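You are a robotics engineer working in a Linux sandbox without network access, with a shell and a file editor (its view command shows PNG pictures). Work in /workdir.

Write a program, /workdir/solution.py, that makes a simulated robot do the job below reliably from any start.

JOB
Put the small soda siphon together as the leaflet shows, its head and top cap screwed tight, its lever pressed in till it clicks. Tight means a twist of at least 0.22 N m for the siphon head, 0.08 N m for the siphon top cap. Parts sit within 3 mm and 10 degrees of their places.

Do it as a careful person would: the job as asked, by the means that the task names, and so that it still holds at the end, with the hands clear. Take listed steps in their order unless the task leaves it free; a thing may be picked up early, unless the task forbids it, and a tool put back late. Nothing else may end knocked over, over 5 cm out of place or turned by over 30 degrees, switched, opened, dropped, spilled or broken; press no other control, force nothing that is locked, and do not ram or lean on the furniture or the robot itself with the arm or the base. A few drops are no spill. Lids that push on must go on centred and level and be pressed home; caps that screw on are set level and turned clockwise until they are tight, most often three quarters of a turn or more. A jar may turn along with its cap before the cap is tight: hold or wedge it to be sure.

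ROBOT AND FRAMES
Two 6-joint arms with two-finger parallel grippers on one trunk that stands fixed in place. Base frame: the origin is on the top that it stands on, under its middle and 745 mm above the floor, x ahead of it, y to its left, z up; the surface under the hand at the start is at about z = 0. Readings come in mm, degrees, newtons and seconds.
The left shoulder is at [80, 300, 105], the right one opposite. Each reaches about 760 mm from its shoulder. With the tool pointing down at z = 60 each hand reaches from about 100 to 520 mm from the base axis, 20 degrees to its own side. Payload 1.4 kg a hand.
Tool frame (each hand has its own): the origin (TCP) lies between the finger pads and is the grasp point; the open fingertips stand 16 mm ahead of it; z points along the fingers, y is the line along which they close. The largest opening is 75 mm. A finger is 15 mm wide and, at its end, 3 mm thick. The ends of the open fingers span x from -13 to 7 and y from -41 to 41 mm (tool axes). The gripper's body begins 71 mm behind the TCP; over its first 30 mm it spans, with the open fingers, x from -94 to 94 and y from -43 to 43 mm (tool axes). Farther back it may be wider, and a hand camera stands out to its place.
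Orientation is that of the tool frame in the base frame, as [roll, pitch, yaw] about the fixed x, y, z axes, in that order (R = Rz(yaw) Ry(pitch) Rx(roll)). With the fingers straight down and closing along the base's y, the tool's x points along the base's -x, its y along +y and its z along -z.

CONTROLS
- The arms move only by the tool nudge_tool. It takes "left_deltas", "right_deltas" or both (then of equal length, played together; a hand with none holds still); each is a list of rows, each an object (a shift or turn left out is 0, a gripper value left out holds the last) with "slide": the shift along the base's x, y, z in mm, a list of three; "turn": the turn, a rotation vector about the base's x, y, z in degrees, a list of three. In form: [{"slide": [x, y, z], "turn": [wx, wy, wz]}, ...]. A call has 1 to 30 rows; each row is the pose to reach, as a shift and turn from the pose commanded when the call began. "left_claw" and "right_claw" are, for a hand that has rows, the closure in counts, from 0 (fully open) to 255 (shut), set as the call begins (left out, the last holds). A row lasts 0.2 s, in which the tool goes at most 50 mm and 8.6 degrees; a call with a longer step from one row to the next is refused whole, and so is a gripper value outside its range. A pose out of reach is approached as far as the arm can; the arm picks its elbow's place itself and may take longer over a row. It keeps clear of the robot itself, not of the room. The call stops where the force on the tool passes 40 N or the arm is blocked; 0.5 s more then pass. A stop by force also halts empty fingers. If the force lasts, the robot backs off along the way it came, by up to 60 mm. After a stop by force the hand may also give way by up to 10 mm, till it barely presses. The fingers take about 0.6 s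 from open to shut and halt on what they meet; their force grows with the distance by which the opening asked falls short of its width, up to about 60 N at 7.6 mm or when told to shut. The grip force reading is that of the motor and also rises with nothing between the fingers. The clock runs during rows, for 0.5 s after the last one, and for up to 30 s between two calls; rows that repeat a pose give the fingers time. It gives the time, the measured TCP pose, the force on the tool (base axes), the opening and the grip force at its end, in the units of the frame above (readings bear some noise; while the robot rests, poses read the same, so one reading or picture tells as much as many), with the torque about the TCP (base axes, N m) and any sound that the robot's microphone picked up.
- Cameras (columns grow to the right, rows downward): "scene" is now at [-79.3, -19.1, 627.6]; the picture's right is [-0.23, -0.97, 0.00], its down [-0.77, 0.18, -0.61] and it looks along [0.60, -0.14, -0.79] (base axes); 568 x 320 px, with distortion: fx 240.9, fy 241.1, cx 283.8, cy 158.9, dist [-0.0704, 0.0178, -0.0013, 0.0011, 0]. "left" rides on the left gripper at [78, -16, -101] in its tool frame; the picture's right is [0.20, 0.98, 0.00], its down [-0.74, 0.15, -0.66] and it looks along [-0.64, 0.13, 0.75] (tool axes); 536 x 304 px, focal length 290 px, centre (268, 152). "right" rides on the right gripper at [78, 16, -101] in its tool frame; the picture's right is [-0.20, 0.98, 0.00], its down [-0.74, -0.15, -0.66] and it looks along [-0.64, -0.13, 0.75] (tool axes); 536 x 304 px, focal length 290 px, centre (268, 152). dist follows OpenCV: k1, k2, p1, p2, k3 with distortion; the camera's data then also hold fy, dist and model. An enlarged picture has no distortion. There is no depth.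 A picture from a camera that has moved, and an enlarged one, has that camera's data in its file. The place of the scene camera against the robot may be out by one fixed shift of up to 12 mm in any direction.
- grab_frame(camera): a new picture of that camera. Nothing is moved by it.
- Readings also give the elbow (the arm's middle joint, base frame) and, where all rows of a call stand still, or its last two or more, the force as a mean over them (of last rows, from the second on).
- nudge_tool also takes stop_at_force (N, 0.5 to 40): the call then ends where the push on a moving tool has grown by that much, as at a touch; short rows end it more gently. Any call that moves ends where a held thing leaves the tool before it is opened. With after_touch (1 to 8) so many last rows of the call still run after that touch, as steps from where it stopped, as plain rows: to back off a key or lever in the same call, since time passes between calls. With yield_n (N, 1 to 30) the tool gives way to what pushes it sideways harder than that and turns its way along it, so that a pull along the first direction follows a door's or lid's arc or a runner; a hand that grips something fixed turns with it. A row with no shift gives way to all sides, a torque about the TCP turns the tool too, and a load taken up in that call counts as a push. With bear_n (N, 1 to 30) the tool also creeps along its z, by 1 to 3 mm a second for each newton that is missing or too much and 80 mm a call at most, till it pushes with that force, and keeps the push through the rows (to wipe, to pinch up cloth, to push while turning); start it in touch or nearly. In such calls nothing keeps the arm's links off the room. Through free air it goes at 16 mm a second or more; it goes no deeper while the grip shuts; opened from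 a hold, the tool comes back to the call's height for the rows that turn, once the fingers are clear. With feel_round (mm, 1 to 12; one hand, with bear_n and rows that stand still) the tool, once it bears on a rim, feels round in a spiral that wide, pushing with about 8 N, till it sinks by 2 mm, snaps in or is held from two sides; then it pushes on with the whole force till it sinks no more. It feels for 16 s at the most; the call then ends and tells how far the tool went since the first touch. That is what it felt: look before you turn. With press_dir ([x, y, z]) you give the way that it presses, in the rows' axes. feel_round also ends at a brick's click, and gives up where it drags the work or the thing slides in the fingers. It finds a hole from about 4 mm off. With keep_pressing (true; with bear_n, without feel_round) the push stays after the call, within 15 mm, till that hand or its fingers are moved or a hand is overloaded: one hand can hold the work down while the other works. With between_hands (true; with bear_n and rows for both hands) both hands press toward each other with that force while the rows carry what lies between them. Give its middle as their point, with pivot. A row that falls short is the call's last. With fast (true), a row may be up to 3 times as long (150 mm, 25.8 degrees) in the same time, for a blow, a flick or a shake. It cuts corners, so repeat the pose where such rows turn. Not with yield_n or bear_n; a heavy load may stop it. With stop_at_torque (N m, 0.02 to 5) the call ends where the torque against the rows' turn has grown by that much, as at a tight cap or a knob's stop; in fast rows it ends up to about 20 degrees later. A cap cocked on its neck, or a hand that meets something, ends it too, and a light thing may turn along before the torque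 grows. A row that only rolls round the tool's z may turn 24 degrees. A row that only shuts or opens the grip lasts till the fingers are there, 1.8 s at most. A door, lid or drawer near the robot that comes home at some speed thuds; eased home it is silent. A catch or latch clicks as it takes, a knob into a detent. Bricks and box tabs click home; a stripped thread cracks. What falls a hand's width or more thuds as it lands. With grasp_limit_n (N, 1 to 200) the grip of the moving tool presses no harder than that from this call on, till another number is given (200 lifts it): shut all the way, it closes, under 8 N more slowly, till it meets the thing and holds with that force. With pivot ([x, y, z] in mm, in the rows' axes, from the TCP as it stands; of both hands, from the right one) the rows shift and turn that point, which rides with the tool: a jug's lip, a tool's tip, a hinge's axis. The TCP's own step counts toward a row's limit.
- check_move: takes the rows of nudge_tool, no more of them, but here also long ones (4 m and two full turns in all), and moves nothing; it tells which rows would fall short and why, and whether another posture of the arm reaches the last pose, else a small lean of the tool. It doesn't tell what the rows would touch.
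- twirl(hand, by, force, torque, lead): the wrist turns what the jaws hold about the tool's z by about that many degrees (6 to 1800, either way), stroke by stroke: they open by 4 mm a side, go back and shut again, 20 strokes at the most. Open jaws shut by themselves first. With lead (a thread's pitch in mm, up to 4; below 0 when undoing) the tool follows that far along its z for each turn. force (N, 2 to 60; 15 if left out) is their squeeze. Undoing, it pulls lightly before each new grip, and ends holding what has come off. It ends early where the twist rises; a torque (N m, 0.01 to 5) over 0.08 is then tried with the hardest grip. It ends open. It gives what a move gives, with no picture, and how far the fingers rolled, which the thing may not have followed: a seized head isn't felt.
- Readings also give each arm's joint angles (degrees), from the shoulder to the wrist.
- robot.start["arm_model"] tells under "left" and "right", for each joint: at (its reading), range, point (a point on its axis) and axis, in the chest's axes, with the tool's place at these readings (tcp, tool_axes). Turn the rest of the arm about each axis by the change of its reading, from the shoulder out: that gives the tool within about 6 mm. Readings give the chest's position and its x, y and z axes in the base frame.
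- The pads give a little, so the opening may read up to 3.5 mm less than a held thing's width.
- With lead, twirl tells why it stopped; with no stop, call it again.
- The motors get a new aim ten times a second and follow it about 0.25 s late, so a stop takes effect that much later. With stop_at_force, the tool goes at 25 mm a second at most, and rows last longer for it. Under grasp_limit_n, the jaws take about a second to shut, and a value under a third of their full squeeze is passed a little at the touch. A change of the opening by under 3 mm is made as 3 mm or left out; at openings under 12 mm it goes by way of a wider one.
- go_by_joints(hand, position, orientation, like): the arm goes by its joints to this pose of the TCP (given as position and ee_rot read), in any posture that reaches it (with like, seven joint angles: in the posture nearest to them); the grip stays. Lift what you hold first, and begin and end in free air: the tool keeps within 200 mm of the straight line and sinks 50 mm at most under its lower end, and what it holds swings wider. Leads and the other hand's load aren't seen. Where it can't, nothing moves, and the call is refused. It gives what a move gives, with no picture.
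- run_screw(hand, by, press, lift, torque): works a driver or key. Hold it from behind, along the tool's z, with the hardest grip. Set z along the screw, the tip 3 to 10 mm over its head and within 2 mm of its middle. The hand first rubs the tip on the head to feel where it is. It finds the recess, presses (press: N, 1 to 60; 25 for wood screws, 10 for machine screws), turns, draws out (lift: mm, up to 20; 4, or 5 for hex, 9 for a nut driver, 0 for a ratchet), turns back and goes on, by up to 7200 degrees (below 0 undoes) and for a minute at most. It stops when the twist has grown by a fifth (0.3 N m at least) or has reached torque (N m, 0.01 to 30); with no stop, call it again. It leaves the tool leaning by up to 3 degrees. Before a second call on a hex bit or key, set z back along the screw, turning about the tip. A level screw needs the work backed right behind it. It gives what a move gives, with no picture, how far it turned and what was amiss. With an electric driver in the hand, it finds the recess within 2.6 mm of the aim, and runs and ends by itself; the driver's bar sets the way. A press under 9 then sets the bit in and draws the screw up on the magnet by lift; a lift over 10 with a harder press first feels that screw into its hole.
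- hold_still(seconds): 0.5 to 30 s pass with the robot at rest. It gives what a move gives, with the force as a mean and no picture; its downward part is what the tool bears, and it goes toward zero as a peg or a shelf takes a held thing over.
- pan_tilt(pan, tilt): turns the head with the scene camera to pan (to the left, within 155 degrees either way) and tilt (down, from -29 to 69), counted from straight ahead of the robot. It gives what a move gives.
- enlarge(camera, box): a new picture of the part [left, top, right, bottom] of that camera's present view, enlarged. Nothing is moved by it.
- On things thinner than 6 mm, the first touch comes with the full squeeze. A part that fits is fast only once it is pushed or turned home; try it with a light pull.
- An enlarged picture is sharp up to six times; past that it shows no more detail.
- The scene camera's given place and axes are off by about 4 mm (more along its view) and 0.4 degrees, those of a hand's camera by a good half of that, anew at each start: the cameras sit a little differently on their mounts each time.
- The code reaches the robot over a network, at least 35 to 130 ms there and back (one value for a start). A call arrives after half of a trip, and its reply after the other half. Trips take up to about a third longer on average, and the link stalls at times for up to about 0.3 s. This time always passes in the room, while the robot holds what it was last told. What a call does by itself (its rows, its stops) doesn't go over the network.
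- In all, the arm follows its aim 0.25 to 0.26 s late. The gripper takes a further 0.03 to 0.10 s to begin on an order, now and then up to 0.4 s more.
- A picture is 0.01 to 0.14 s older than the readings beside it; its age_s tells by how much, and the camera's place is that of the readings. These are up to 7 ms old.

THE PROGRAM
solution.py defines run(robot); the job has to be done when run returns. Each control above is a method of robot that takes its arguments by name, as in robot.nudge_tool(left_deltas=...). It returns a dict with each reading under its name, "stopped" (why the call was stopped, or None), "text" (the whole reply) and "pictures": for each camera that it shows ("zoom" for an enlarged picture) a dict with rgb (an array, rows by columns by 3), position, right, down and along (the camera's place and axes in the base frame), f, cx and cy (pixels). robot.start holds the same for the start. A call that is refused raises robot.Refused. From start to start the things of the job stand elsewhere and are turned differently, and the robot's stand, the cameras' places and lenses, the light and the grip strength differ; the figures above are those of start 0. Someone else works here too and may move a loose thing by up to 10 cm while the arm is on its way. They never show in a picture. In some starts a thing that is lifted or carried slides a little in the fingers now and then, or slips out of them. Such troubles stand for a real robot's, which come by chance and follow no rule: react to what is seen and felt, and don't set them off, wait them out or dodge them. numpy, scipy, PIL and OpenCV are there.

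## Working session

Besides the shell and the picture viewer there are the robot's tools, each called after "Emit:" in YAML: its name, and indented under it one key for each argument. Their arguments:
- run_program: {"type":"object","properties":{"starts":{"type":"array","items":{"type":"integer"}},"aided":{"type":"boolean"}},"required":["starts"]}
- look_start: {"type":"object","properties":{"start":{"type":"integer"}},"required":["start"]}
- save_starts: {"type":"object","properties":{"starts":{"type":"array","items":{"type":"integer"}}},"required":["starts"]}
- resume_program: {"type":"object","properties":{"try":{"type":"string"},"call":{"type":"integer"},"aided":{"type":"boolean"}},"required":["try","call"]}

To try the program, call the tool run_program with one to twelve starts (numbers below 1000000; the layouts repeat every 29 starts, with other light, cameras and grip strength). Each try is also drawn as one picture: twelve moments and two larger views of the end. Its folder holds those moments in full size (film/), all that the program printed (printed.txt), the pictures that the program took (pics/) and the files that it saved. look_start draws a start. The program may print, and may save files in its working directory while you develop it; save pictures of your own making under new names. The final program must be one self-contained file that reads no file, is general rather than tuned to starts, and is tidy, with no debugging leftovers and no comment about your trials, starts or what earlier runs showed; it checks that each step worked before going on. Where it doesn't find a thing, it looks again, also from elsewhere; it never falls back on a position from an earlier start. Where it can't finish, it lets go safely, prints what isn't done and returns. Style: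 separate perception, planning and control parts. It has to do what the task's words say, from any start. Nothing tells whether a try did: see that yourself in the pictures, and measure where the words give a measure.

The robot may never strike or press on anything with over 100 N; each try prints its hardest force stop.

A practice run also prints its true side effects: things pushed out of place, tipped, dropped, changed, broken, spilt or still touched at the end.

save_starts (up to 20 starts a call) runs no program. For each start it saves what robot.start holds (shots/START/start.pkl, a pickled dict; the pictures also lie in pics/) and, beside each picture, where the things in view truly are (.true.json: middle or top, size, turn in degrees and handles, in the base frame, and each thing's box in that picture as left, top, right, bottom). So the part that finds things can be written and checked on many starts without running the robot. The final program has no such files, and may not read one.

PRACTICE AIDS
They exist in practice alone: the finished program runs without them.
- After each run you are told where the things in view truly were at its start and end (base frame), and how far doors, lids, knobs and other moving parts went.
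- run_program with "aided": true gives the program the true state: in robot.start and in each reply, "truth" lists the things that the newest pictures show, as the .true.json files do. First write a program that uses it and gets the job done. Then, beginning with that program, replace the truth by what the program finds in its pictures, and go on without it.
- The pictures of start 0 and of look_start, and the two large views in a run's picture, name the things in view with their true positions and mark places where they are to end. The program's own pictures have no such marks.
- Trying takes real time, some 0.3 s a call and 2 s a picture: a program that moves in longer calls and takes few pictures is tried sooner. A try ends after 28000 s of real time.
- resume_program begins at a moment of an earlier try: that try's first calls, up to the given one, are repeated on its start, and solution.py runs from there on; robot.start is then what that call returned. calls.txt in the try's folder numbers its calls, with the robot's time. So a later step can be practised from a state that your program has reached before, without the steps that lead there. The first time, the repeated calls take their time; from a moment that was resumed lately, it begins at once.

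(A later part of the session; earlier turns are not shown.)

```bash
cd /workdir && cat src/f_scene.py src/f_sight.py
```

```text
# =====================================================================================
# Perception: what is known of the table and the things on it
# =====================================================================================

def disc(radius):
    return cv2.getStructuringElement(cv2.MORPH_ELLIPSE, (2 * radius + 1, 2 * radius + 1))


class Ground:
    """A map of the table. What is neither bare top nor beyond an open edge counts as clutter of some height."""

    CELL, CORNER, SIZE = 5.0, np.array([-300.0, -900.0]), (290, 370)
    CLUTTER_HEIGHT = 300.0

    def __init__(self):
        cells = np.stack(np.meshgrid(*map(np.arange, self.SIZE), indexing='ij'), -1)
        self.points = np.dstack([self.CORNER + self.CELL * cells, np.zeros(self.SIZE)])
        self.ahead = (np.abs(self.points[..., 0] - 270) < 130) & (np.abs(self.points[..., 1]) < 200)
        self.bare = np.zeros(self.SIZE, bool)
        self.top, self.inset, self.room, self.walls = None, None, None, []

    def lookup(self, grid, points):
        cells = np.moveaxis((np.asarray(points)[..., :2] - self.CORNER) / self.CELL, -1, 0)
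        return ndimage.map_coordinates(grid, cells.reshape(2, -1), order=1, mode='nearest').reshape(cells.shape[1:])

    def distance(self, p):
        return np.maximum(self.lookup(self.room, p), p[..., 2] - self.CLUTTER_HEIGHT)

    def _signed(self, mask):
        return self.CELL * (ndimage.distance_transform_edt(mask) - ndimage.distance_transform_edt(~mask))

    def learn(self, view):
        """Add the bare top that a wide view shows, and find the table's edges."""
        seen = view.holds(view.project(self.points))
        warmth = view.sample(view.tints(0.8), self.points)[..., 0]
        warm = seen & (warmth > np.median(warmth[seen & self.ahead]) - 0.12)
        labels, _ = ndimage.label(cv2.morphologyEx(warm.astype(np.uint8), cv2.MORPH_OPEN, disc(3)))
        self.bare |= labels == 1 + np.argmax(np.bincount(labels[self.ahead], minlength=2)[1:])
        closed = cv2.morphologyEx(self.bare.astype(np.uint8), cv2.MORPH_CLOSE, disc(10))
        self.top = self.bare | (cv2.erode(closed, disc(5)) > 0)
        self.inset = self._signed(np.pad(self.top[1:-1, 1:-1], 1))
        free = self.top | (self.points[..., 0] < 40)
        for base in ARM_BASE.values():
            free |= np.linalg.norm(self.points[..., :2] - base[:2], axis=2) < 120
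        self.walls = []
        for plane, shade in self._edges(np.where(seen, view.sample(view.tone(0.8), self.points)[..., 0], np.nan)):
            if shade < -0.22:
                self.walls.append(plane)
            else:
                free |= self.points @ plane[:3] + plane[3] < 25
        self.room = self._signed(free)

    def _edges(self, brightness):
        """The table's long straight edges as planes that face inward, each with the shade beyond it, which shows a wall."""
        hull = cv2.approxPolyDP(cv2.convexHull(np.argwhere(self.bare).astype(np.int32)), 2.5, True)[:, 0]
        corners = np.c_[self.CORNER + self.CELL * hull, np.zeros(len(hull))]
        for a, b in zip(corners, np.roll(corners, 1, 0)):
            inward = unit(cross(EZ, b - a))
            inward *= np.sign(inward @ (corners.mean(0) - a))
            points = a + _spaced(norm(b - a), 10)[:, None] * (b - a)
            points = points[self.lookup(self.bare.astype(float), points + 20 * inward) > 0.5]
            shade = self.lookup(brightness, points - 15 * inward) - self.lookup(brightness, points - 70 * inward)
            if np.isfinite(shade).sum() >= 28:
                yield np.append(inward, -inward @ a), np.nanmedian(shade)


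class Thing:
    """A thing as last seen: its pose T on the table, or in_hand in the tool's frame, and how far off that may be."""

    def __init__(self, body):
        self.body, self.name, self.shape, self.part = body, body.name, body.shape, PARTS.get(body.name)
        self.T = self.in_hand = self.landmark = self.scene_ray = None
        self.doubt = 0.0
        self.suspect = self.tumbled = False

    @property
    def standing(self):
        return self.T[2, 2] > 0.98

    @property
    def centre(self):
        return apply(self.T, self.body.centre)

    def place(self, T, doubt):
        self.T, self.doubt, self.scene_ray, self.suspect = T, doubt, None, False

    def lose(self):
        self.T = self.landmark = self.scene_ray = None
        self.shape, self.suspect, self.tumbled = self.body.shape, False, True


def settled(body, T):
    """T laid on the table in the nearest of the body's resting poses."""
    if body.round:
        rest = min(body.rests, key=lambda rest: abs(rest[2, 2] - T[2, 2]))
        up = rest[2, :3] if abs(rest[2, 2]) > 0.99 else rot_z(heading(T[2, :3]) - heading(rest[2, :3])) @ rest[2, :3]
    else:
        rest = max(body.rests, key=lambda rest: rest[2, :3] @ T[2, :3])
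        up = rest[2, :3]
    centre = apply(T, body.centre)
    return shifted(turned(T, align(T[:3, :3] @ up, EZ), centre), EZ * (apply(rest, body.centre) - centre)[2])


class World:
    """The table, the things, and the parts that have been fitted, each with its pose on the bottle."""

    def __init__(self):
        self.ground = Ground()
        self.things = {name: Thing(body) for name, body in BODIES.items()}
        self.bottle = self.things['bottle']
        self.fitted = {}

    def loose(self):
        return [thing for thing in self.things.values() if thing.T is not None and thing.name not in self.fitted]

    def supposing(self, name, T):
        """A copy to plan in, with one thing elsewhere."""
        twin = copy.copy(self)
        twin.things = {key: copy.copy(thing) for key, thing in self.things.items()}
        twin.bottle = twin.things['bottle']
        twin.things[name].place(T, 2.0)
        return twin

    def fit(self, thing, T):
        """Take down that a part sits on the siphon at about a pose. The bottle's own x follows the spout."""
        if thing.name == 'head':
            self.bottle.T = pose(self.bottle.T[:3, 3], rot_z(heading(T[:3, 0])))
        spin = 180 if thing.name == 'lever' else heading(T[:3, 0]) - heading(self.bottle.T[:3, 0])
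        self.fitted[thing.name] = pose((0, 0, max(T[2, 3], thing.part.seat)), rot_z(spin))

    def members(self):
        return {'bottle': np.eye(4), **self.fitted}

    def siphon_shape(self, without=None):
        hidden = [without] + [name for cover, names in COVERED.items() if cover in self.fitted for name in names]
        shown = {name: T for name, T in self.members().items() if name not in hidden}
        top = max(T[2, 3] + BODIES[name].balls[:, 2].max() for name, T in shown.items() if name != 'plunger')
        return Group([(SHAPES[name], T) for name, T in shown.items()], (0, 0, top - 3))

    def own_balls(self, thing):
        """The balls that cover a thing, in its own frame. The bottle has those of its parts, too."""
        if thing is self.bottle:
            return np.vstack([moved_balls(T, BODIES[name].balls) for name, T in self.members().items()])
        return thing.body.balls

    def balls_of(self, thing):
        return moved_balls(thing.T, self.own_balls(thing))


# =====================================================================================
# Perception: taking pictures and measuring in them
# =====================================================================================

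def corners_of(balls):
    """Points that span some balls."""
    return (balls[:, None, :3] + balls[:, None, 3:] * np.vstack([np.eye(3), -np.eye(3)])).reshape(-1, 3)


class Eyes:
    """The three cameras. A hand's camera is placed by the calibration and by the look of its own fingers."""

    def __init__(self, link, hands, calibration, world):
        self.link, self.hands, self.calibration, self.world = link, hands, calibration, world
        self.whole = {name: View(picture) for name, picture in link.readings['pictures'].items()}
        self.given = {side: inv(link.poses[side]) @ self.whole[side].frame for side in SIDES}
        self.mounts = dict(self.given)
        self.scene_shift, self.scene_marks = np.zeros(3), []

    def measure_mount(self, hand):
        """Find a camera's place on its hand from the open fingers. Tells whether they were seen well."""
        view = View(self.link.call('grab_frame', camera=hand.side)['pictures'][hand.side])
        self.given[hand.side] = view.frame = inv(self.link.poses[hand.side]) @ view.frame
        shape = finger_shape(hand.opening, edges=True).around(view.eye)
        fits = [refine([view], shape, pose(start), np.eye(4), stiffness(2.5, 0.2, 0.2), (12, 8, 5, 3, 2, 1.5))
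                for start in [(0, 0, 0), (3, 0, 3), (-3, 0, -3), (3, 0, -3), (-3, 0, 3)]]
        best = max(fits, key=lambda fit: fit.score)
        trace('mount', view, [(shape, best.T)], best)
        if best.score > 0.7:
            self.mounts[hand.side] = inv(best.T) @ view.frame
        return best.score > 0.7

    def camera(self, name):
        """A camera as it stands now, for working out what it would show."""
        if name in SIDES:
            self.whole[name].frame = self.hands[name].pose @ self.mounts[name]
        return self.whole[name]

    def picture(self, name, points=None, margin=0.0):
        """A new view, enlarged to show the points with a margin of so many millimetres."""
        box = None
        if points is not None:
            camera = self.camera(name)
            pixels = camera.project(points)
            scale = camera.scale(np.mean(points, 0))
            half = (pixels.max(0) - pixels.min(0)) / 2 + margin * scale
            half = camera.size / 2 * np.clip(np.max(2 * half / camera.size), max(scale, 1.0) / 6, 1)
            middle = np.clip((pixels.max(0) + pixels.min(0)) / 2, half, camera.size - half)
            if half[0] < 0.45 * camera.size[0]:
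                box = [round(float(v), 1) for v in np.clip(np.r_[middle - half, middle + half], 0, np.tile(camera.size, 2))]
        reply = self.link.call('enlarge', camera=name, box=box) if box else self.link.call('grab_frame', camera=name)
        view = View(reply['pictures']['zoom' if box else name])
        if name in SIDES:
            self.link.poses[name] = view.frame @ inv(self.given[name])
            view.frame = self.hands[name].pose @ self.mounts[name]
        else:
            view.frame = shifted(view.frame, self.scene_shift)
            self.whole[name] = self.whole[name] if box else view
        view.covers = [(finger_shape(hand.opening), hand.pose) for hand in sorted(self.hands.values(), key=lambda hand: hand.side != name)
                       if hand.side == name or points is not None and norm(hand.pose[:3, 3] - np.mean(points, 0)) < 130]
        return view

    def note(self, thing, T, camera, view):
        """Take down where a search has found a thing."""
        if camera == 'scene':
            thing.place(T, self.scene_doubt)
            thing.scene_ray = view.eye - self.scene_shift, unit(apply(T, thing.shape.middle) - view.eye)
        else:
            shift, lean = self.calibration.doubt(camera, self.hands[camera].joints)
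            thing.place(T, min(25.0, 4 + 2 * shift + math.radians(2 * lean) * norm(T[:3, 3] - view.eye)))
        thing.landmark = None

    @property
    def scene_doubt(self):
        return (18.0, 11.0, 8.0, 6.0)[min(len(self.scene_marks), 3)]

    def _follow_landmarks(self):
        """Bring the landmarks' things, the scene camera's place and the things that only it has seen up to date."""
        H, g = np.eye(3) / 9.0 ** 2, np.zeros(3)
        for (eye, ray), mark, height in self.scene_marks:
            weight = (np.eye(3) - np.outer(ray, ray)) / 3.0 ** 2
            H, g = H + weight, g + weight @ (np.append(self.calibration.landmarks[mark]['place'], height) - eye)
        self.scene_shift = np.linalg.solve(H, g)
        for thing in self.world.loose():
            middle = apply(thing.T, thing.shape.middle)
            if thing.landmark is not None:
                thing.T = shifted(thing.T, np.append(self.calibration.landmarks[thing.landmark]['place'] - middle[:2], 0))
            elif thing.scene_ray is not None:
                eye, ray = thing.scene_ray[0] + self.scene_shift, thing.scene_ray[1]
                thing.T, thing.doubt = shifted(thing.T, eye + ray * (middle[2] - eye[2]) / ray[2] - middle), self.scene_doubt

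    def sight(self, hand, thing, reach=None):
        """Find a thing on the table near where it was, with a hand's camera. Tells whether it was there."""
        slack = 2.5 * self.calibration.doubt(hand.side, hand.joints)[0]
        reach = thing.doubt + 4 + slack if reach is None else reach
        shape = self.world.siphon_shape() if thing is self.world.bottle else thing.shape
        balls = self.world.balls_of(thing)
        view = self.picture(hand.side, corners_of(balls[balls[:, 2] > balls[:, 2].max() - 70]), reach)
        if hand.load:
            view.covers.append((hand.load.shape, hand.pose @ hand.load.in_hand))
        steady = thing.standing and thing.name not in ('tube', 'spring')
        middle, turns = apply(thing.T, shape.middle), (0,)
        if thing.doubt > 5 and (thing.name == 'spring' or thing is self.world.bottle and 'head' in self.world.fitted):
            turns = range(0, 360, 30 if thing.name == 'spring' else 12)
        elif thing.doubt > 5 and not (thing.body.round and thing.standing):
            turns = (0, -8, 8, -16, 16)
        guesses = [turned(thing.T, rot_z(turn), middle) for turn in turns]
        K = stiffness(reach, 4, 20, rise=reach if steady else 0.1 + slack / 8)
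        fit = locate([view], shape, guesses, reach, K, tries=8 if thing.name == 'spring' else 4)
        trace('sight ' + thing.name, view, [(shape, fit.T)], fit)
        if fit.score < (0.33 if thing.name in ('tube', 'spring') else 0.42):
            return False
        before, ray, mark = hand.pose, thing.scene_ray, None
        if steady:
            fit.covariance[:3, :3] += np.outer(middle - view.eye, middle - view.eye) * 0.006 ** 2
            mark = self.calibration.add(hand.side, hand.joints, fit, shape.middle, thing.landmark)
        T = hand.pose @ inv(before) @ fit.T
        thing.place(T if mark is None and thing is not self.world.bottle else settled(thing.body, T), 1.0)
        if mark is not None and ray is not None and norm(apply(thing.T, shape.middle) - middle) < 30:
            self.scene_marks.append((ray, mark, thing.shape.middle[2]))
        thing.landmark = mark
        self._follow_landmarks()
        return True

    def glance(self, hand, thing):
        """Sight a thing if it lies well within the view of a hand's camera. Tells whether it was seen."""
        camera, middle = self.camera(hand.side), apply(thing.T, thing.shape.middle)
        fingers = Balls(moved_balls(hand.pose, hand.balls()))
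        return (40 < camera.depth(middle) < 450 and camera.holds(camera.project(middle), 30)
                and not fingers.hides(middle[None], camera.eye)[0] and self.sight(hand, thing))

    def inspect(self, hand, reach=5.0):
        """Measure how a hand holds its load. Tells whether the load was seen."""
        thing, guess, across = hand.load, hand.pose @ hand.load.in_hand, hand.pose[:3, 1]
        balls = moved_balls(guess, thing.body.balls)
        view = self.picture(hand.side, corners_of(balls[np.linalg.norm(balls[:, :3] - hand.pose[:3, 3], axis=1) < 75]), reach + 2)
        guesses = [turned(hand.pose @ thing.in_hand, rot(across * turn), hand.pose[:3, 3]) for turn in ((0, -6, 6) if reach < 8 else range(-36, 37, 6))]
        fit = locate([view], thing.shape, guesses, reach, stiffness(reach, 1.5, 5, across, rise=0.8))
        trace('inspect ' + thing.name, view, [(thing.shape, fit.T)], fit)
        seen = fit.score > (0.33 if thing.name in ('tube', 'spring') else 0.4)
        if seen:
            print('   in hand change', rotvec(inv(hand.pose) @ fit.T @ inv(thing.in_hand)), apply(inv(hand.pose) @ fit.T, thing.part.grip) - apply(thing.in_hand, thing.part.grip))
            thing.in_hand = inv(hand.pose) @ fit.T
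        return seen

    def over_siphon(self, name, thing, guess, mouth, reach):
        """A view of a part over the siphon, its camera shifted so that it shows the siphon where that is reckoned to be; or None."""
        shape, siphon, T = thing.shape, self.world.siphon_shape(thing.name).around(mouth * EZ), self.world.bottle.T
        wide = self.scene_doubt + 3 if name == 'scene' else 5.0
        top = guess[:3, 3] + EZ * max(16, mouth + 12 - guess[2, 3])
        view = self.picture(name, np.array([apply(T, (0, 0, mouth - 16)), top]), max(wide, reach))
        fit = locate([view], siphon, [T], wide, stiffness(wide, 1, 3), [(shape, guess)])
        trace(f'siphon {name}', view, [(siphon, fit.T)], fit)
        if fit.score < 0.42:
            return None
        move = apply(T, siphon.middle) - apply(fit.T, siphon.middle)
        view.frame = shifted(view.frame, move)
        if name in SIDES:
            view.covers[0] = view.covers[0][0], shifted(view.covers[0][1], move)
        view.covers.append((siphon, T))
        return view

    def compare(self, thing, cameras, guess, gate, reach):
        """A part's pose over the siphon, from pictures that show both. None unless all the cameras agree on it."""
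        views = list(itertools.takewhile(bool, (self.over_siphon(name, thing, guess, gate, reach) for name in cameras)))
        if len(views) < len(cameras):
            return None
        spot = EZ * max(0.0, gate - 12 - guess[2, 3])
        shape, place = thing.shape.around(spot), apply(guess, spot)
        H, g = np.diag([reach ** -2, reach ** -2, 1.5 ** -2]), np.zeros(3)
        for view in views:
            sight = unit(place - view.eye)
            fit = locate([view], shape, [guess], reach, stiffness(reach, 2, 2, sight, rise=1.5))
            weight = (np.eye(3) - np.outer(sight, sight)) / 0.3 ** 2
            H, g = H + weight, g + weight @ (apply(fit.T, spot) - place)
        fit = refine(views, shape, shifted(guess, np.linalg.solve(H, g)), K=stiffness(1.5, 1.0, 3.0), reaches=(5, 3, 2, 1.5))
        for view in views:
            trace('compare', view, [(shape, fit.T)], fit)
        print('   compare', apply(fit.T, spot) - place, rotvec(fit.T[:3, :3] @ guess[:3, :3].T), [round(judge([view], shape, fit.T)[0], 2) for view in views])
        return fit.T if min(judge([view], shape, fit.T)[0] for view in views) > 0.3 else None

    def seated(self, thing, cameras, guess, any_spin=False):
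        """The pose of a part that sits on the siphon's axis at about a guessed height, by the first camera that sees it; or None."""
        mouth = min(thing.part.gates[-1], guess[2, 3] + 10) if thing.name != 'tube' else thing.part.gates[0]
        turns = range(0, 360, 30) if thing.name == 'spring' else range(0, 360, 12) if any_spin and thing.name == 'head' else (0,)
        for name in cameras:
            view = self.over_siphon(name, thing, guess, mouth, 14.0 if thing.name != 'head' else 30.0)
            if view is not None:
                shape = thing.shape.around(EZ * max(0.0, mouth - guess[2, 3]))
                fit = locate([view], shape, [guess @ pose(rotation=rot_z(turn)) for turn in turns], 6.0, stiffness(0.5, 1.5, 10, rise=6))
                trace('seated ' + thing.name, view, [(shape, fit.T)], fit)
                if fit.score > 0.4 and norm((apply(fit.T, shape.middle) - apply(guess, shape.middle))[:2]) < 3:
                    return fit.T
        return None
```

```bash
cd /workdir && cat src/m_moves.py src/k_hand.py
```

```text
# =====================================================================================
# Control: moving through the room, picking up and putting down
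# =====================================================================================

class Mover:
    """The two arms at work among the things. Each of its moves leaves the hands in free air, also where it fails."""

    def __init__(self, robot):
        self.link = Link(robot)
        self.world = World()
        self.calibration = Calibration()
        self.hands = {side: Hand(self.link, self.calibration.models[side]) for side in SIDES}
        self.eyes = Eyes(self.link, self.hands, self.calibration, self.world)
        self.planner = Planner(self.world, self.hands)
        self.tried = []

    def partner(self, hand):
        return self.hands[other(hand.side)]

    @staticmethod
    def rise(hand, height=285.0):
        """Straight up from whatever is between the fingers, leaning no more than the wrist needs."""
        start, lean, poses = hand.pose, 0.0, []
        axis = direction(heading(start[:3, 3] - ARM_BASE[hand.side]) - 90)
        for z in np.arange(start[2, 3] + 5, height, 5.0):
            while True:
                T = pose((*start[:2, 3], z), rot(axis * lean) @ start[:3, :3])
                if joint_margin(hand.model.joints_for(T)) > 3 or lean > 60:
                    break
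                lean += 0.5
            poses.append(T)
        if poses:
            hand.require(hand.sweep(poses, speed=25.0))

    def drive(self, hand, goal):
        """Take an arm to a posture on a free path, if there is one. Tells whether there was."""
        space = self.planner.space(hand, busy=self.partner(hand).arm_balls())
        for margin in (22.0, 9.0) if space.gaps(goal)[0, -2] > -3 else ():
            path = plan_path(space, hand.joints, goal, margin)
            if path is not None:
                hand.travel(path)
                return True
        return False

    def go(self, hand, goal):
        """Take an arm to a posture. An idle partner makes way."""
        partner, there = self.partner(hand), hand.arm_balls(goal)
        crowded = (Balls(partner.arm_balls()).distance(there[:, :3]) - there[:, 3]).min() < 55
        if crowded and partner.idle or not self.drive(hand, goal):
            if partner.idle:
                self.rest(partner, there)
            if not self.drive(hand, goal):
                raise Trouble(f'there is no free path for the {hand.side} arm')

    def rest(self, hand, shun=None):
        goal = self.planner.rests(hand, shun)
        if np.abs(goal - hand.joints).max() > 4 and not self.drive(hand, goal):
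            raise Trouble(f'the {hand.side} arm cannot get out of the way')

    def confirm(self, hand, thing, reach=None):
        if not self.eyes.sight(hand, thing, reach):
            thing.suspect = True
            raise Trouble(f'the {thing.name} is not where it was')

    def approach(self, thing, choose):
        """Bring a hand before the best of some grasps, and choose anew by what it sees from there. Gives the hand and the grasp."""
        def standoff(option):
            return backed(thing.T @ option.plan.tool, option.plan.part.standoff)

        def wariness(option):
            return 7 * sum(hand is option.hand and np.all(np.less(gap(T, standoff(option)), (40, 25))) for hand, T in failures)

        failures, hand = list(self.tried), None
        for _ in range(4):
            options = best_first(option._replace(merit=option.merit - wariness(option)) for option in choose())
            if not options:
                break
            for option in options:
                if option.hand is hand and option.merit > options[0].merit - 6 and np.all(np.less(gap(hand.pose, standoff(option)), (28, 20))):
                    return hand, option.plan
            merit, hand, grasp = options[0]
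            print('approach', thing.name, hand.side, len(options), f'merit {merit:.0f} lean {grasp.lean}', hand.model.joints_for(thing.T @ grasp.tool))
            self.tried.append((hand, standoff(options[0])))
            hand.open(grasp.part.opening)
            self.go(hand, hand.joints_for(standoff(options[0])))
            self.confirm(hand, thing)
            reach = Balls(moved_balls(thing.T @ grasp.tool, hand.balls()))
            for neighbour in self.world.loose():
                balls = self.world.balls_of(neighbour)
                if 2 < neighbour.doubt and (reach.distance(balls[:, :3]) - balls[:, 3]).min() < neighbour.doubt + 2:
                    self.eyes.glance(hand, neighbour)
        raise Trouble(f'there is no way to grip the {thing.name}')

    def pick(self, thing, choose):
        """Pick a thing up from the table by one of the grasps that choose offers. Gives the hand and the grasp."""
        hand, grasp = self.approach(thing, choose)
        part = grasp.part
        hand.open(part.opening)
        try:
            hand.line(backed(thing.T @ grasp.tool, part.standoff - 26))
            self.confirm(hand, thing, 5)
            hand.reach(thing.T @ grasp.tool, part.depth, across=0.7, rise=0.7, speed=8)
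            state(hand, 'at grasp')
            self.grip(hand, thing, part)
        except Trouble:
            thing.suspect, thing.landmark = True, None
            hand.open(part.opening)
            hand.line(backed(hand.pose, part.standoff))
            raise
        hand.line(shifted(hand.pose, EZ * part.lift), speed=8)
        state(hand, 'lifted')
        self.check_load(hand)
        self.tried = []
        return hand, grasp

    @staticmethod
    def grip(hand, thing, part):
        in_hand = inv(hand.pose) @ thing.T
        if part.name == 'seal':
            hand.pinch(part.width - 3.5)
            in_hand = in_hand @ pose(rotation=rot_z(heading(in_hand[1, :3]) - 90))
            thing.shape = Squashed(thing.body.shape, hand.opening / part.width)
        elif not part.width - 5 < hand.close(part.squeeze) < part.width + 3:
            state(hand, 'bad grip')
            raise Trouble(f'the grip on the {thing.name} failed')
        thing.in_hand = shifted(in_hand, -EY * apply(in_hand, part.grip)[1])
        thing.T = thing.landmark = thing.scene_ray = None
        hand.load, hand.width = thing, hand.opening
        hand.exert(part.weight, apply(thing.in_hand, thing.body.centre))

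    def check_load(self, hand):
        """See how a hand holds its load now. If that is gone, the hand opens."""
        thing = hand.load
        held = hand.opening > hand.width - min(4.0, hand.width / 2)
        seen = held and (self.eyes.inspect(hand) or self.eyes.inspect(hand, 14.0))
        if not held or not seen and thing.name == 'seal':
            hand.open(thing.part.opening)
            thing.lose()
            raise Trouble(f'the {thing.name} has left the hand')
        return seen

    def put_down(self, hand, part, T):
        """Stand the load at a pose on the table, from a little above it."""
        thing = hand.load
        self.check_load(hand)
        hand.reach(shifted(T, 5 * EZ) @ inv(thing.in_hand), across=2.0, speed=8)
        hand.line(shifted(T, -2.5 * EZ) @ inv(thing.in_hand), speed=5, keep_lag=True)
        state(hand, 'put down')
        hand.relax()
        thing.place(settled(thing.body, hand.pose @ thing.in_hand), 4.0)
        thing.shape = thing.body.shape
        hand.open(part.opening)
        hand.line(backed(hand.pose, part.standoff))
        self.confirm(hand, thing)

    def carry_bottle(self, site):
        hand, grasp = self.pick(self.world.bottle, lambda: self.planner.carries(site))
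        if self.partner(hand).idle:
            self.rest(self.partner(hand), hand.arm_balls(np.array([hand.joints_for(T @ grasp.tool) for T in grasp.sequel])))
        route = [T @ inv(hand.load.in_hand) for T in grasp.sequel]
        hand.line(route[0])
        hand.require(hand.sweep([blend(a, b, t) for a, b in zip(route, route[1:]) for t in (0.25, 0.5, 0.75, 1)], speed=20, turn=5))
        self.put_down(hand, grasp.part, pose(site, rot_z(heading(grasp.sequel[-1][:3, 0]))))

    def reset(self, thing):
        """Lay a thing down elsewhere, turned so that it can be picked for fitting."""
        hand, grasp = self.pick(thing, lambda: self.planner.resettings(thing))
        self.go(hand, hand.joints_for(shifted(grasp.sequel @ grasp.tool, EZ * grasp.part.lift)))
        self.put_down(hand, grasp.part, grasp.sequel)

    @contextlib.contextmanager
    def holding(self, hand, hold):
        """Hold the bottle by its body meanwhile."""
        bottle, hold = self.world.bottle, shifted(hold, -self.planner.site)
        hand.open()
        self.go(hand, hand.joints_for(backed(shifted(hold, self.planner.site), 60)))
        self.confirm(hand, bottle)
        try:
            hand.line(backed(shifted(hold, self.planner.site), 45))
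            hand.reach(shifted(hold, self.planner.site), speed=8)
            if abs(hand.close(40) - bottle.part.width + 1) > 5:
                raise Trouble('the grip on the bottle failed')
            hand.relax()
            state(hand, 'holding')
            bottle.landmark = None
            yield
        finally:
            bottle.landmark = None
            hand.relax()
            hand.open()
            hand.line(backed(hand.pose, 60))


# =====================================================================================
# Control: the link to the robot and the two hands
# =====================================================================================

class Trouble(Exception):
    """A step has gone wrong. It can be tried again after a new look."""


class Link:
    """The robot's tools, and the newest readings that they gave."""

    def __init__(self, robot):
        self.robot, self.heard = robot, []
        self.note(robot.start)

    def note(self, reply):
        self.readings = reply
        self.poses = {side: read_pose(side, reply) for side in SIDES}

    def call(self, tool, **arguments):
        try:
            reply = getattr(self.robot, tool)(**arguments)
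        except self.robot.Refused as refusal:
            raise Trouble(f'{tool} was refused: {refusal}') from None
        if 'clock' in reply:
            self.note(reply)
        if reply.get('heard'):
            self.heard.append(reply['heard'])
        return reply


def eased(costs):
    """Indices into a path, whose steps cost so many rows each, for rows that start and end gently."""
    total = np.cumsum(np.r_[0.0, costs])
    count = 1
    while True:
        k = np.arange(count) + 0.75
        rates = np.minimum(1.0, np.minimum(k, k[::-1]) / 2.0)
        if rates.sum() >= total[-1]:
            return np.interp(np.cumsum(rates) / rates.sum() * total[-1], total + 1e-9 * np.arange(len(total)), np.arange(len(total)))
        count += 1


class Hand:
    """An arm with its gripper. Poses are true ones, as far as the calibration knows; the aim is the joints' command."""

    PLAY = 0.11

    def __init__(self, link, model):
        self.link, self.model, self.side = link, model, model.side
        self.aim = self.read
        self.play = 0.0
        self.claw = 0
        self.load, self.width = None, 0.0
        self.push, self.push_point, self.twist = np.zeros(3), np.zeros(3), 0.0

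    @property
    def read(self):
        return inverse(self.side, self.link.poses[self.side])

    @property
    def joints(self):
        return self.read + (self.play, 0, 0, 0, 0, 0)

    @property
    def pose(self):
        return self.model.true_pose(self.joints)

    @property
    def opening(self):
        return self.link.readings[self.side + '_grip_width']

    @property
    def idle(self):
        return self.load is None and self.claw < 255

    @property
    def force(self):
        return np.array(self.link.readings[self.side + '_contact_force'], float)

    @property
    def torque(self):
        return np.array(self.link.readings[self.side + '_wrist_torque'], float)

    @property
    def lag(self):
        """How far the TCP is from where its aim should hold it: large where something is in the way."""
        return self.link.poses[self.side][:3, 3] - forward(self.side, self.aim - self.lead(self.read))[:3, 3]

    def lead(self, joints):
        """How far the aim must be ahead of the soft joints for the hand's push and its twist about the upright."""
        if not self.push.any() and not self.twist:
            return np.zeros(6)
        return levers(self.side, joints, self.push_point) @ np.r_[self.push, 0, 0, self.twist] / JOINT_SPRING

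    def exert(self, up=0.0, point=(0, 0, 0), twist=0.0):
        """From the next move on, push upward with so many newtons at a point of the tool's frame, and twist."""
        self.push, self.push_point, self.twist = up * EZ, np.array(point, float), twist

    def effort(self, point=(0, 0, 0), twisting=False):
        """The force with which a point of the tool's frame pushes on the room, and the twist, by the strain of the joints."""
        A = levers(self.side, self.read, point)[:, [0, 1, 2, 5] if twisting else [0, 1, 2]]
        strain = (self.aim - self.read) * JOINT_SPRING
        return np.linalg.lstsq(A / JOINT_FRICTION[:, None], strain / JOINT_FRICTION, rcond=None)[0]

    def balls(self, opening=None):
        own = hand_balls(self.side, self.opening if opening is None else opening)
        return own if self.load is None else np.vstack([own, moved_balls(self.load.in_hand, self.load.body.balls)])

    def arm_balls(self, joints=None):
        """The balls of the whole arm as it stands, or in some postures."""
        centres, radii = arm_balls(self.model, self.joints if joints is None else joints, self.balls())
        return np.c_[centres.reshape(-1, 3), np.tile(radii, len(centres))]

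    def joints_for(self, T):
        joints = self.model.joints_for(T)
        if joint_margin(joints) < -1:
            raise Trouble(f'the {self.side} hand cannot reach its goal')
        return joints

    def send(self, aims, **options):
        """One call, with a row for each aim. Gives the reply."""
        start, before = forward(self.side, self.aim), self.read[0]
        rows = [{'slide': (T[:3, 3] - start[:3, 3]).tolist(), 'turn': rotvec(T[:3, :3] @ start[:3, :3].T).tolist()}
                for T in (forward(self.side, aim) for aim in aims)]
        reply = self.link.call('nudge_tool', **{self.side + '_deltas': rows}, **options)
        for swing in np.diff([before] + [aim[0] + before - self.aim[0] for aim in aims[:-1]] + [self.read[0]]):
            self.play = float(np.clip(self.play - swing, -self.PLAY, self.PLAY))
        self.aim = self.read if reply['stopped'] or 'bear_n' in options else aims[-1]
        return reply

    def follow(self, path, speed=36.0, turn=7.5, **options):
        """Run through a dense path of aims at so many millimetres and degrees a row. Gives why it stopped, or None."""
        path = np.array(path)
        poses = [forward(self.side, aim) for aim in path]
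        costs = np.array([max(np.divide(gap(a, b), (speed, turn))) for a, b in zip(poses, poses[1:])])
        costs = np.maximum(costs, np.abs(np.diff(path, axis=0)).max(1) / 10.0)
        calls = math.ceil(costs.sum() / 24 + 1e-6)
        ends = np.minimum(np.searchsorted(np.cumsum(costs), costs.sum() * np.arange(1, calls + 1) / calls) + 1, len(costs))
        for first, last in zip(np.r_[0, ends[:-1]], ends):
            at = first + eased(costs[first:last])
            stopped = self.send(np.stack([np.interp(at, np.arange(len(path)), q) for q in path.T], 1), **options)['stopped']
            if stopped:
                return stopped
        return None

    def require(self, stopped):
        if stopped:
            raise Trouble(f'the {self.side} hand was stopped: {stopped}')

    def travel(self, corners, speed=36.0):
        """Follow a planned path through free air."""
        path = np.vstack([between_joints(a, b, 8.0)[1:] for a, b in zip(corners, corners[1:])])
        self.require(self.follow([self.aim] + [joints + self.lead(joints) for joints in path], speed))
        if norm(self.lag) > 9:
            self.send([self.aim])
        if norm(self.lag) > 9:
            self.aim = self.read
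            raise Trouble(f'the {self.side} hand fell short of its goal')

    def sweep(self, poses, keep_lag=False, **options):
        """Go through closely spaced poses. The joints' present lag is kept, or fades out."""
        lag = self.aim - self.joints - self.lead(self.joints)
        fade = np.ones(len(poses)) if keep_lag else np.linspace(1, 0, len(poses) + 1)[1:]
        path = [self.joints_for(T) for T in poses]
        return self.follow([self.aim] + [q + self.lead(q) + lag * share for q, share in zip(path, fade)], **options)

    def line(self, goal, speed=12.0, keep_lag=False):
        start = self.pose
        count = 1 + int(max(np.divide(gap(start, goal), (5.0, 2.0))))
        self.require(self.sweep([blend(start, goal, (k + 1) / count) for k in range(count)], keep_lag, speed=speed, turn=5.0))

    def correct(self, goal, gain=1.0):
        self.require(self.send([self.aim + gain * (self.joints_for(goal) - self.joints)])['stopped'])

    def miss(self, goal, point=(0, 0, 0)):
        """From a point of the tool's frame to where it would be with the hand at the goal."""
        return apply(goal, point) - apply(self.pose, point)

    def reach(self, goal, point=(0, 0, 0), across=0.6, rise=1.0, tries=5, speed=12.0):
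        """Go to a pose in a straight line, and creep till a point of the tool's frame is that near to its place."""
        if max(np.divide(gap(self.pose, goal), (4.0, 2.0))) > 1:
            self.line(goal, speed)
        for attempt in range(tries):
            miss = self.miss(goal, point)
            if norm(miss[:2]) <= across and abs(miss[2]) <= rise and gap(self.pose, goal)[1] < 0.8:
                break
            if norm(self.lag) > 7:
                if norm(miss) > 4:
                    raise Trouble(f'the {self.side} hand is held back')
                return self.line(self.pose)
            self.correct(goal, 1.0 if attempt < 2 else 0.75)

    def set_claw(self, counts, **options):
        self.claw = counts
        return self.send([self.aim], **{self.side + '_claw': counts}, **options)

    def relax(self, keep_weight=False):
        """Stop pushing, and stay."""
        if not (keep_weight and self.load):
            self.exert()
        self.line(self.pose, 8.0)

    def open(self, width=75.0):
        self.load = None
        self.exert()
        counts = round(255 * (1 - width / 75.0))
        if counts != self.claw:
            self.set_claw(counts, grasp_limit_n=200)

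    def pinch(self, width):
        """Bring the fingers to an opening, as for a soft thing that any set force would crush."""
        self.open(width)
        self.send([self.aim])

    def close(self, force):
        """Shut the fingers with that force, and wait till they rest. Gives the opening."""
        self.set_claw(255, grasp_limit_n=force)
        for _ in range(4):
            before = self.opening
            self.send([self.aim])
            if abs(self.opening - before) < 0.5:
                break
        return self.opening
```

```bash
cd /workdir && cat src/h_plan.py src/x_dev.py
```

```text
# =====================================================================================
# Planning: grasps, postures and places
# =====================================================================================

TABLE = Planes([0, 0, 1, 0])
FOLDED = np.array([0, -20, 40, 85, 0, 0], float)
Option = collections.namedtuple('Option', 'merit hand plan')
Grasp = collections.namedtuple('Grasp', 'part tool lean dislike sequel', defaults=[None])


def best_first(options):
    return sorted(options, key=lambda option: -option.merit)


def grasp_pose(part, spin, lean):
    """The tool's pose in a part's frame."""
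    rotation = hand_rotation(spin, lean)
    return pose(part.grip - rotation @ part.depth, rotation)


def grasps(thing, fitting):
    """Grasps, with the tool's pose in the thing's frame, that suit the way it lies: for fitting it, or just for shifting it."""
    part, up = thing.part, thing.T[2, :3]
    if thing.standing or up[2] < -0.98:
        spins = [(0, 0), (180, 0)] if part.name == 'lever' else [(spin - heading(thing.T[:3, 0]), 0) for spin in range(0, 360, 15)]
    else:
        spins = [(heading(up) + side + roll, abs(roll) / 3) for side in (0, 180) for roll in (0, 10, -10, 20, -20)]
    if thing.standing and fitting:
        leans = [(part, sign * lean, 1.5 * k + (6 if sign < 0 else 0)) for k, lean in enumerate(part.leans) for sign in (1, -1)]
    elif fitting:
        leans = [(part, sign * lean, abs(lean - 65) / 10 + (3 if sign < 0 else 0))
                 for lean in range(part.leans[0], 110, 8) for sign in (1, -1)]
    else:
        leans = [(way, lean, 0) for way in [part] + SPARE_GRIPS.get(part.name, [])
                 for lean in range(-176, 180, 8) if abs(lean) <= way.steepest]
    found = [Grasp(way, grasp_pose(way, spin, lean), lean, dislike + more) for spin, more in spins for way, lean, dislike in leans]
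    return [grasp for grasp in found if up @ grasp.tool[:3, 2] < -0.2]


def backed(T, distance):
    """A tool pose drawn back from what it grips, along its fingers and, near the table, a little upward."""
    return shifted(T, distance * unit((0.4 if T[2, 3] < 125 else 0.0) * EZ - T[:3, 2]))


def slot_heading(world):
    return heading(world.bottle.T[:3, 0]) + 180


def in_reach(space, choices, least=4.0):
    """Those of some (tag, poses) that the arm can reach, as (tag, first posture, joint margin, gap to each obstacle)."""
    kept = []
    for tag, poses in choices:
        joints = list(itertools.takewhile(lambda q: joint_margin(q) >= least, map(space.model.joints_for, poses)))
        if len(joints) == len(poses):
            kept.append((tag, joints))
    if not kept:
        return []
    gaps = np.split(space.gaps(np.vstack([joints for _, joints in kept])), np.cumsum([len(joints) for _, joints in kept]))
    return [(tag, joints[0], min(map(joint_margin, joints)), each.min(0)) for (tag, joints), each in zip(kept, gaps)]


def longest_run(values, free):
    labels, count = ndimage.label(free)
    return values[labels == 1 + np.argmax(np.bincount(labels)[1:])] if count else values[:0]


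class Planner:
    """Chooses postures that the arms can reach and that keep clear of everything known."""

    def __init__(self, world, hands):
        self.world, self.hands = world, hands

    @property
    def site(self):
        return self.world.bottle.T[:3, 3] * (1, 1, 0)

    def space(self, hand, opening=None, ignore=(), busy=None):
        """What a hand, as it is or empty at an opening, must keep clear of: first the table, last any busy balls."""
        world = self.world
        obstacles = [(TABLE, 0), (world.ground, 8), (BASE_COLUMN[other(hand.side)], 5), (Balls(BASE_PLATES), 0)]
        obstacles += [(solid, 5) for solid in TRUNK] + [(Planes(wall), 12) for wall in world.ground.walls]
        obstacles += [(Balls(world.balls_of(thing)), thing.doubt / 3) for thing in world.loose() if thing.name not in ignore]
        if busy is not None:
            obstacles.append((Balls(busy), 8))
        return Space(hand.model, hand.balls() if opening is None else hand_balls(hand.side, opening), obstacles)

    def at_siphon(self, hand, part, opening):
        """The space of a hand that works on top of the siphon."""
        space = self.space(hand, opening, ('bottle', part.name))
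        space.obstacles.append((Column(self.site, 35, 135), 0))
        return space

    def matings(self, hand, part, in_hand, spins=None):
        """Ways to bring a held part down on the siphon. The plan is the heading of the part's x."""
        tools = [(spin, pose(self.site + part.seat * EZ, rot_z(spin)) @ inv(in_hand))
                 for spin in (np.arange(0, 360, 10) + heading(in_hand[2, :3]) if spins is None else spins)]
        choices = [((spin, tool), [tool, shifted(tool, EZ * (part.gates[0] - part.seat + 14)), backed(tool, 35)]) for spin, tool in tools]
        found = []
        for (spin, tool), _, margin, gaps in in_reach(self.at_siphon(hand, part, part.opening), choices):
            aside = abs(wrap(heading(tool[:3, 2] - tool[:3, 0]) - heading(tool[:3, 3] - ARM_BASE[hand.side])))
            if gaps.min() > 4:
                found.append(Option(min(margin, 15) + min(gaps.min(), 20) / 2 - aside / 30, hand, spin))
        return best_first(found)

    def grips(self, thing, fitting=True):
        """Ways to pick a thing up from where it lies. The plan is a grasp."""
        found, candidates = [], grasps(thing, fitting)
        for hand, part in itertools.product(self.hands.values(), {grasp.part: None for grasp in candidates}):
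            tools = [(grasp, thing.T @ grasp.tool) for grasp in candidates if grasp.part is part]
            choices = [(grasp, [T, backed(T, 25), backed(T, part.standoff), shifted(T, EZ * part.lift)]) for grasp, T in tools]
            for grasp, joints, margin, gaps in in_reach(self.space(hand, part.opening, (thing.name,)), choices):
                room = gaps[1:].min()
                if gaps[0] > -1 and room > 1:
                    merit = min(margin, 15) + min(room, 12) + min(room, 30) / 5 + min(gaps[0], 1) - grasp.dislike - abs(joints[5]) / 40
                    found.append(Option(merit, hand, grasp))
        return best_first(found)

    def picks(self, thing, spins=None):
        """The grips with which a thing can also be fitted, at any of some headings."""
        found, onward = [], {}
        for merit, hand, grasp in self.grips(thing):
            key = hand.side, grasp.lean, spins and round(grasp.tool[0, 2], 2)
            if key not in onward:
                onward[key] = self.matings(hand, thing.part, inv(grasp.tool), spins)
            if onward[key]:
                found.append(Option(merit + onward[key][0].merit / 2, hand, grasp))
        return best_first(found)

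    def free_places(self, thing):
        """Points of the table between the arms, each with the distance to whatever else is near it."""
        points = np.array([(x, y, 0) for x in range(200, 461, 20) for y in range(-200, 201, 20)], float)
        others = Balls(np.vstack([ROBOT_BALLS] + [self.world.balls_of(one) for one in self.world.loose() if one is not thing]))
        ground = self.world.ground
        return points, np.min([others.distance(points + 15 * EZ), ground.lookup(ground.inset, points) - 10], 0)

    def put_downs(self, hand, grasp, poses):
        """Those of some poses on the table at which a hand can let go of what it has grasped."""
        part = grasp.part
        choices = [(T, [T @ grasp.tool, backed(T @ grasp.tool, part.standoff), shifted(T @ grasp.tool, EZ * part.lift)]) for T in poses]
        return best_first(Option(min(margin, 15) + min(gaps[1:].min(), 20) / 2, hand, T) for T, _, margin, gaps
                          in in_reach(self.space(hand, part.opening, (part.name,)), choices) if gaps[1:].min() > 5)

    def resettings(self, thing):
        """Grips with which a thing can be set down elsewhere, to be picked better. The grasp's sequel is its new pose."""
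        points, room = self.free_places(thing)
        order = np.argsort(np.linalg.norm(points - (300, 0, 0), axis=1) / 5 - np.minimum(room, 130))
        places = [points[order[0]]] + [points[k] for k in order[:100] if norm(points[k] - points[order[0]]) > 120][:1]
        grips = self.grips(thing, fitting=False)
        grips = [grip for hand in self.hands.values() for grip in [one for one in grips if one.hand is hand][:4]]
        found = []
        for place, turn in itertools.product(places, range(0, 360, 30)):
            T = shifted(turned(thing.T, rot_z(turn), thing.centre), (place - thing.centre) * (1, 1, 0))
            ways = [(grip, way) for grip in grips for way in self.put_downs(grip.hand, grip.plan, [T])]
            world = self.world.supposing(thing.name, T)
            for after in Planner(world, self.hands).picks(world.things[thing.name])[:1] if ways else []:
                found += [Option(grip.merit + way.merit / 2 + after.merit, grip.hand, grip.plan._replace(sequel=T)) for grip, way in ways]
        return best_first(found)

    def carries(self, site):
        """Grips with which the bottle can be carried low to a site. The grasp's sequel is the list of its poses on the way."""
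        bottle, found = self.world.bottle, []
        beside, length = unit(cross(EZ, site - self.site)), norm(site - self.site)
        for merit, hand, grasp in self.grips(bottle)[:24]:
            space = self.space(hand, 66, ('bottle',))
            space.hand = np.vstack([space.hand, moved_balls(inv(grasp.tool), self.world.own_balls(bottle))])
            needed = np.minimum(space.gaps(hand.model.joints_for(bottle.T @ grasp.tool))[0] - 2, 8)
            ends = self.put_downs(hand, grasp, [pose(site, rot_z(turn) @ bottle.T[:3, :3]) for turn in sorted(range(-90, 91, 15), key=abs)])
            for height, bow, end in itertools.product((bottle.part.lift, 65), (0, 50, -50, 100, -100), ends[:3]):
                route = [shifted(blend(bottle.T, end.plan, t), 4 * t * (1 - t) * bow * beside + height * EZ)
                         for t in np.linspace(0, 1, 3 + int((length + abs(bow)) / 25))]
                if any(np.all(gaps > needed) for *_, gaps in in_reach(space, [(None, [T @ grasp.tool for T in route])])):
                    found.append(Option(merit + end.merit / 2 - height / 8 - abs(bow) / 50, hand, grasp._replace(sequel=route)))
                    break
            if len(found) >= 6:
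                break
        return best_first(found)

    def prospects(self, site):
        """How well the rest of the job would go with the bottle at a site."""
        world = self.world.supposing('bottle', pose(site, self.world.bottle.T[:3, :3]))
        planner, merits = Planner(world, self.hands), []
        for name in ORDER:
            thing = world.things[name]
            if name not in world.fitted and thing.T is not None:
                options = planner.picks(thing)
                merit = options[0].merit if options else -20
                merits.append(18 if merit < 18 and planner.grips(thing, fitting=False) else merit)
                thing.T = None
            if name == 'head':
                merits += [option.merit for option in planner.screwings(thing.part)[:1]] or [-40]
        return float(np.minimum(merits, 30).sum() - 30 * len(merits) - max(0.0, norm(site - (310, 0, 0)) - 100) / 8)

    def best_site(self):
        """The place for the bottle at which the job should go best. It may be the present one."""
        best = self.prospects(self.site) + 4, self.site
        for site in self.sites()[:10]:
            if best[0] > -3:
                break
            merit = self.prospects(site)
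            if merit > best[0] and self.carries(site):
                best = merit, site
        return best[1]

    def sites(self):
        """Places for the bottle between the two arms, the likeliest first."""
        points, room = self.free_places(self.world.bottle)
        merits = np.minimum(room, 120) - np.hypot(points[:, 0] - 310, 1.3 * points[:, 1]) / 2 - np.linalg.norm(points - self.site, axis=1) / 20
        found = []
        for k in np.argsort(-merits):
            if room[k] > 50 and all(norm(points[k] - site) > 35 for site in found):
                found.append(points[k])
        return found

    def turning_pose(self, part, height, yaw):
        return pose(self.site + height * EZ) @ grasp_pose(part, yaw, 45)

    def sweeps(self, hand, part):
        """The headings, in clockwise order, at which a hand can grip a part on the siphon to turn it, and its postures there."""
        yaws = heading(self.site - ARM_BASE[hand.side]) + np.arange(110, -111, -5)
        choices = [(k, [self.turning_pose(part, part.seat, yaw), backed(self.turning_pose(part, part.release, yaw), 35)]) for k, yaw in enumerate(yaws)]
        free, postures = np.zeros(len(yaws), bool), np.zeros((len(yaws), 6))
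        for k, joints, _, gaps in in_reach(self.at_siphon(hand, part, part.opening), choices, 6.0):
            free[k], postures[k] = gaps.min() > 8, joints
        run = longest_run(np.arange(len(yaws)), free)
        return yaws[run], postures[run]

    def screwings(self, part):
        """Ways for one hand to turn a part while the other holds the bottle. The plan is the holder's pose and the headings."""
        found = []
        for hand in self.hands.values():
            holder = self.hands[other(hand.side)]
            yaws, postures = self.sweeps(hand, part)
            if len(yaws) < 8:
                continue
            centres, radii = arm_balls(hand.model, postures, hand_balls(hand.side, part.opening))
            holds = [pose(self.site + 114 * EZ - R @ (0, 0, 9), R) for R in (hand_rotation(yaw, 85) for yaw in range(-180, 180, 10))]
            for hold, joints, margin, gaps in in_reach(self.space(holder, 75, ('bottle', part.name)), [(T, [T, backed(T, 28), backed(T, 60)]) for T in holds]):
                if gaps[0] > 0 and gaps[1:].min() > 3:
                    arm = arm_balls(holder.model, joints, hand_balls(holder.side, 75))
                    run = longest_run(yaws, (Balls(np.c_[arm[0][0], arm[1]]).distance(centres) - radii).min(1) > 10)
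                    if len(run) >= 8:
                        spare = max(0, len(run) - 23) // 2
                        merit = min(len(run), 25) * 0.6 + min(margin, 15) * 0.6 + min(gaps[1:].min(), 16) / 2
                        found.append(Option(merit, hand, (hold, run[spare], run[-1 - spare])))
        return best_first(found)

    def rests(self, hand, shun=None):
        """A posture out of the way, also of some balls to be shunned."""
        outward = 1 if hand.side == 'left' else -1
        postures = np.array([(outward * swing, *rest) for swing in (0, 25, 50, 80, -20)
                             for rest in (FOLDED[1:], (-25, 90, 55, 0, 0), (-30, 75, 50, 0, 0))], float)
        clearance = self.space(hand, busy=shun).gaps(postures)[:, :-1].min(1)
        return postures[np.argmax(np.minimum(clearance, 45) - 0.7 * np.arange(len(postures)))]

    def lookouts(self, hand, point, leans, distances, least, busy=None, blind=None):
        """Postures from which a hand's camera sees a point past a busy arm and, if one is given, across a blind direction."""
        choices = []
        for yaw, lean, distance in itertools.product(range(-180, 180, 15), leans, distances):
            rotation, sight = hand_rotation(yaw, lean), hand_rotation(yaw, lean + 24)[:, 2]
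            choices.append(((yaw, lean, distance, sight), [pose(point - distance * sight - rotation @ (78, 0, -101), rotation)]))
        screens = [self.world.balls_of(thing) for thing in self.world.loose() if norm((thing.centre - point)[:2]) > 30]
        screen = Balls(np.vstack([ROBOT_BALLS] + screens + ([] if busy is None else [busy])))
        found = []
        for (yaw, lean, distance, sight), joints, margin, gaps in in_reach(self.space(hand, 75, busy=busy), choices):
            if gaps[:-1].min() > least and gaps[-1] > 5:
                clear = screen.distance(point - np.linspace(25, distance, 14)[:, None] * sight).min()
                across = 0 if blind is None else 30 * abs(math.sin(math.radians(yaw - blind)))
                merit = across + min(gaps[:-1].min() - least, 20) / 3 + min(margin, 10) / 2 + min(clear, 12)
                found.append(Option(merit - distance / 15 - abs(lean - np.mean(leans)) / 10 - abs(joints[5]) / 40, hand, joints))
        return best_first(found)


import pickle, os, builtins
np.set_printoptions(precision=2, suppress=True, linewidth=200)
_f = open('out.txt', 'w')
def print(*a, **k):
    builtins.print(*a, file=_f, flush=True, **k)
os.makedirs('tr', exist_ok=True); _n = [0]
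def trace(tag, view, items, fit=None):
    _n[0] += 1; k = 1.5
    im = cv2.resize(view.rgb[..., ::-1], None, fx=k, fy=k, interpolation=cv2.INTER_CUBIC)
    for shape, T in items:
        e = Edges(view, shape, T, spacing=6)
        if len(e):
            for p in e.pixels(T)[0]: cv2.circle(im, tuple(int(v) for v in np.round(((p+.5)*k-.5)*16)), 14, (0,255,0), -1, cv2.LINE_AA, 4)
    text = f'{_n[0]} {tag}' + (f' {fit.score:.2f} n{fit.count:.0f}' if fit else '')
    cv2.putText(im, text, (3, 18), 0, 0.6, (0,255,255), 2); cv2.imwrite(f'tr/{_n[0]:03d}.jpg', im)
    pickle.dump(dict(tag=tag, rgb=view.rgb, frame=view.frame, f=view.f, centre=view.centre, dist=view.dist, poses=[T for _, T in items], covers=[T for _, T in view.covers], fit=fit and (fit.score, fit.T)), open(f'tr/{_n[0]:03d}.pkl', 'wb'))
    print('  #', text, *([fit.position, 'axis', np.degrees(fit.axis[:2])] if fit else []))
NAMES = {'bottle':'small siphon bottle','seal':'neck seal','tube':'dip tube','head':'siphon head','plunger':'valve plunger','lever':'siphon lever','spring':'valve spring','cap':'siphon top cap'}
def state(hand, tag=''):
    r = hand.link.readings
    print(f'{tag} t{r["clock"]} {hand.side} p', hand.pose[:3,3], 'lag', hand.lag, 'E', hand.effort(twisting=True), 'F', hand.force, 'M', hand.torque, 'w', hand.opening, r[hand.side+'_grip_force'], r['stopped'] if 'stopped' in r else '', {k: v for k, v in r.items() if not k.startswith(('left', 'right', 'chest', 'head pan', 'clock', 'text', 'pictures', 'stopped', 'truth'))})
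_calls = [0]; _call = Link.call; _truth = {}
def _counted(self, tool, **a):
    r = _call(self, tool, **a); _calls[0] += 1
    if r.get('heard'): print('  SOUND', _calls[0], r['heard'])
    if r.get('stopped'): print('  STOPPED', _calls[0], r['stopped'])
    for t in r.get('truth') or []:
        o = _truth.get(t['name'])
        if o is None or norm(np.subtract(o['centre'], t['centre'])) > 30: pass
        _truth[t['name']] = t
    return r
Link.call = _counted
class _P(pickle.Pickler):
    def persistent_id(s, o):
        if isinstance(o, type) and globals().get(o.__name__) is o and o.__module__ == Link.__module__: return ('cls', o.__name__)
        if isinstance(o, Part) and PARTS[o.name] is o: return ('part', o.name)
        if isinstance(o, Body): return ('body', o.name)
        if isinstance(o, Shape):
            for k, v in SHAPES.items():
                if v is o: return ('shape', k)
        if o is s.robot: return ('robot', 0)
class _U(pickle.Unpickler):
    def persistent_load(s, k): return s.robot if k[0] == 'robot' else {'cls': globals(), 'part': PARTS, 'body': BODIES, 'shape': SHAPES}[k[0]][k[1]]
import time; _t0 = time.time()
def checkpoint(job, title):
    m = job.mover; k = 12 - len(job.steps)
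    if k:
        for v in m.eyes.whole.values(): v._tone = {}
        m.link.call('hold_still', seconds=0.5)
        with open(f'ck_{k}.pkl', 'wb') as f:
            p = _P(f); p.robot = m.link.robot; p.dump((m, _calls[0]))
    print(f'===== STEP {k} {title}: call {_calls[0]} clock {m.link.readings["clock"]} real {time.time() - _t0:.0f} cpu {time.process_time():.0f}')
def resume(robot, run, k):
    import glob
    with open(glob.glob(f'/workdir/runs/{run}/ck_{k}.pkl')[0], 'rb') as f:
        u = _U(f); u.robot = robot; m, _calls[0] = u.load()
    real = globals()['Mover']; globals()['Mover'] = lambda robot: m
    job = Job(robot); globals()['Mover'] = real; job.steps = job.steps[k:]
    return job
_log = open('log.pkl', 'wb'); _send = Hand.send
def _logged(self, aims, **o):
    a0, q0 = self.aim, self.read; r = _send(self, aims, **o)
    pickle.dump(dict(side=self.side, a0=a0, q0=q0, aims=np.array(aims), q=self.read, F=self.force, M=self.torque, load=self.load and self.load.name, stopped=r['stopped'], o=o, w=self.opening, t=r['clock']), _log); _log.flush()
    return r
Hand.send = _logged
_run = run
def run(robot):
    import traceback
    try: (resume(robot, *RESUME).run if RESUME else lambda: _run(robot))()
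    except Exception: print(traceback.format_exc()); builtins.print(traceback.format_exc()[-600:])
    builtins.print('\n'.join(l[:110] for l in open('out.txt').read().split('\n') if l.startswith(('Trouble', 'Not done', 'The siphon', '  STOPPED', 'no click'))))
RESUME = None
```

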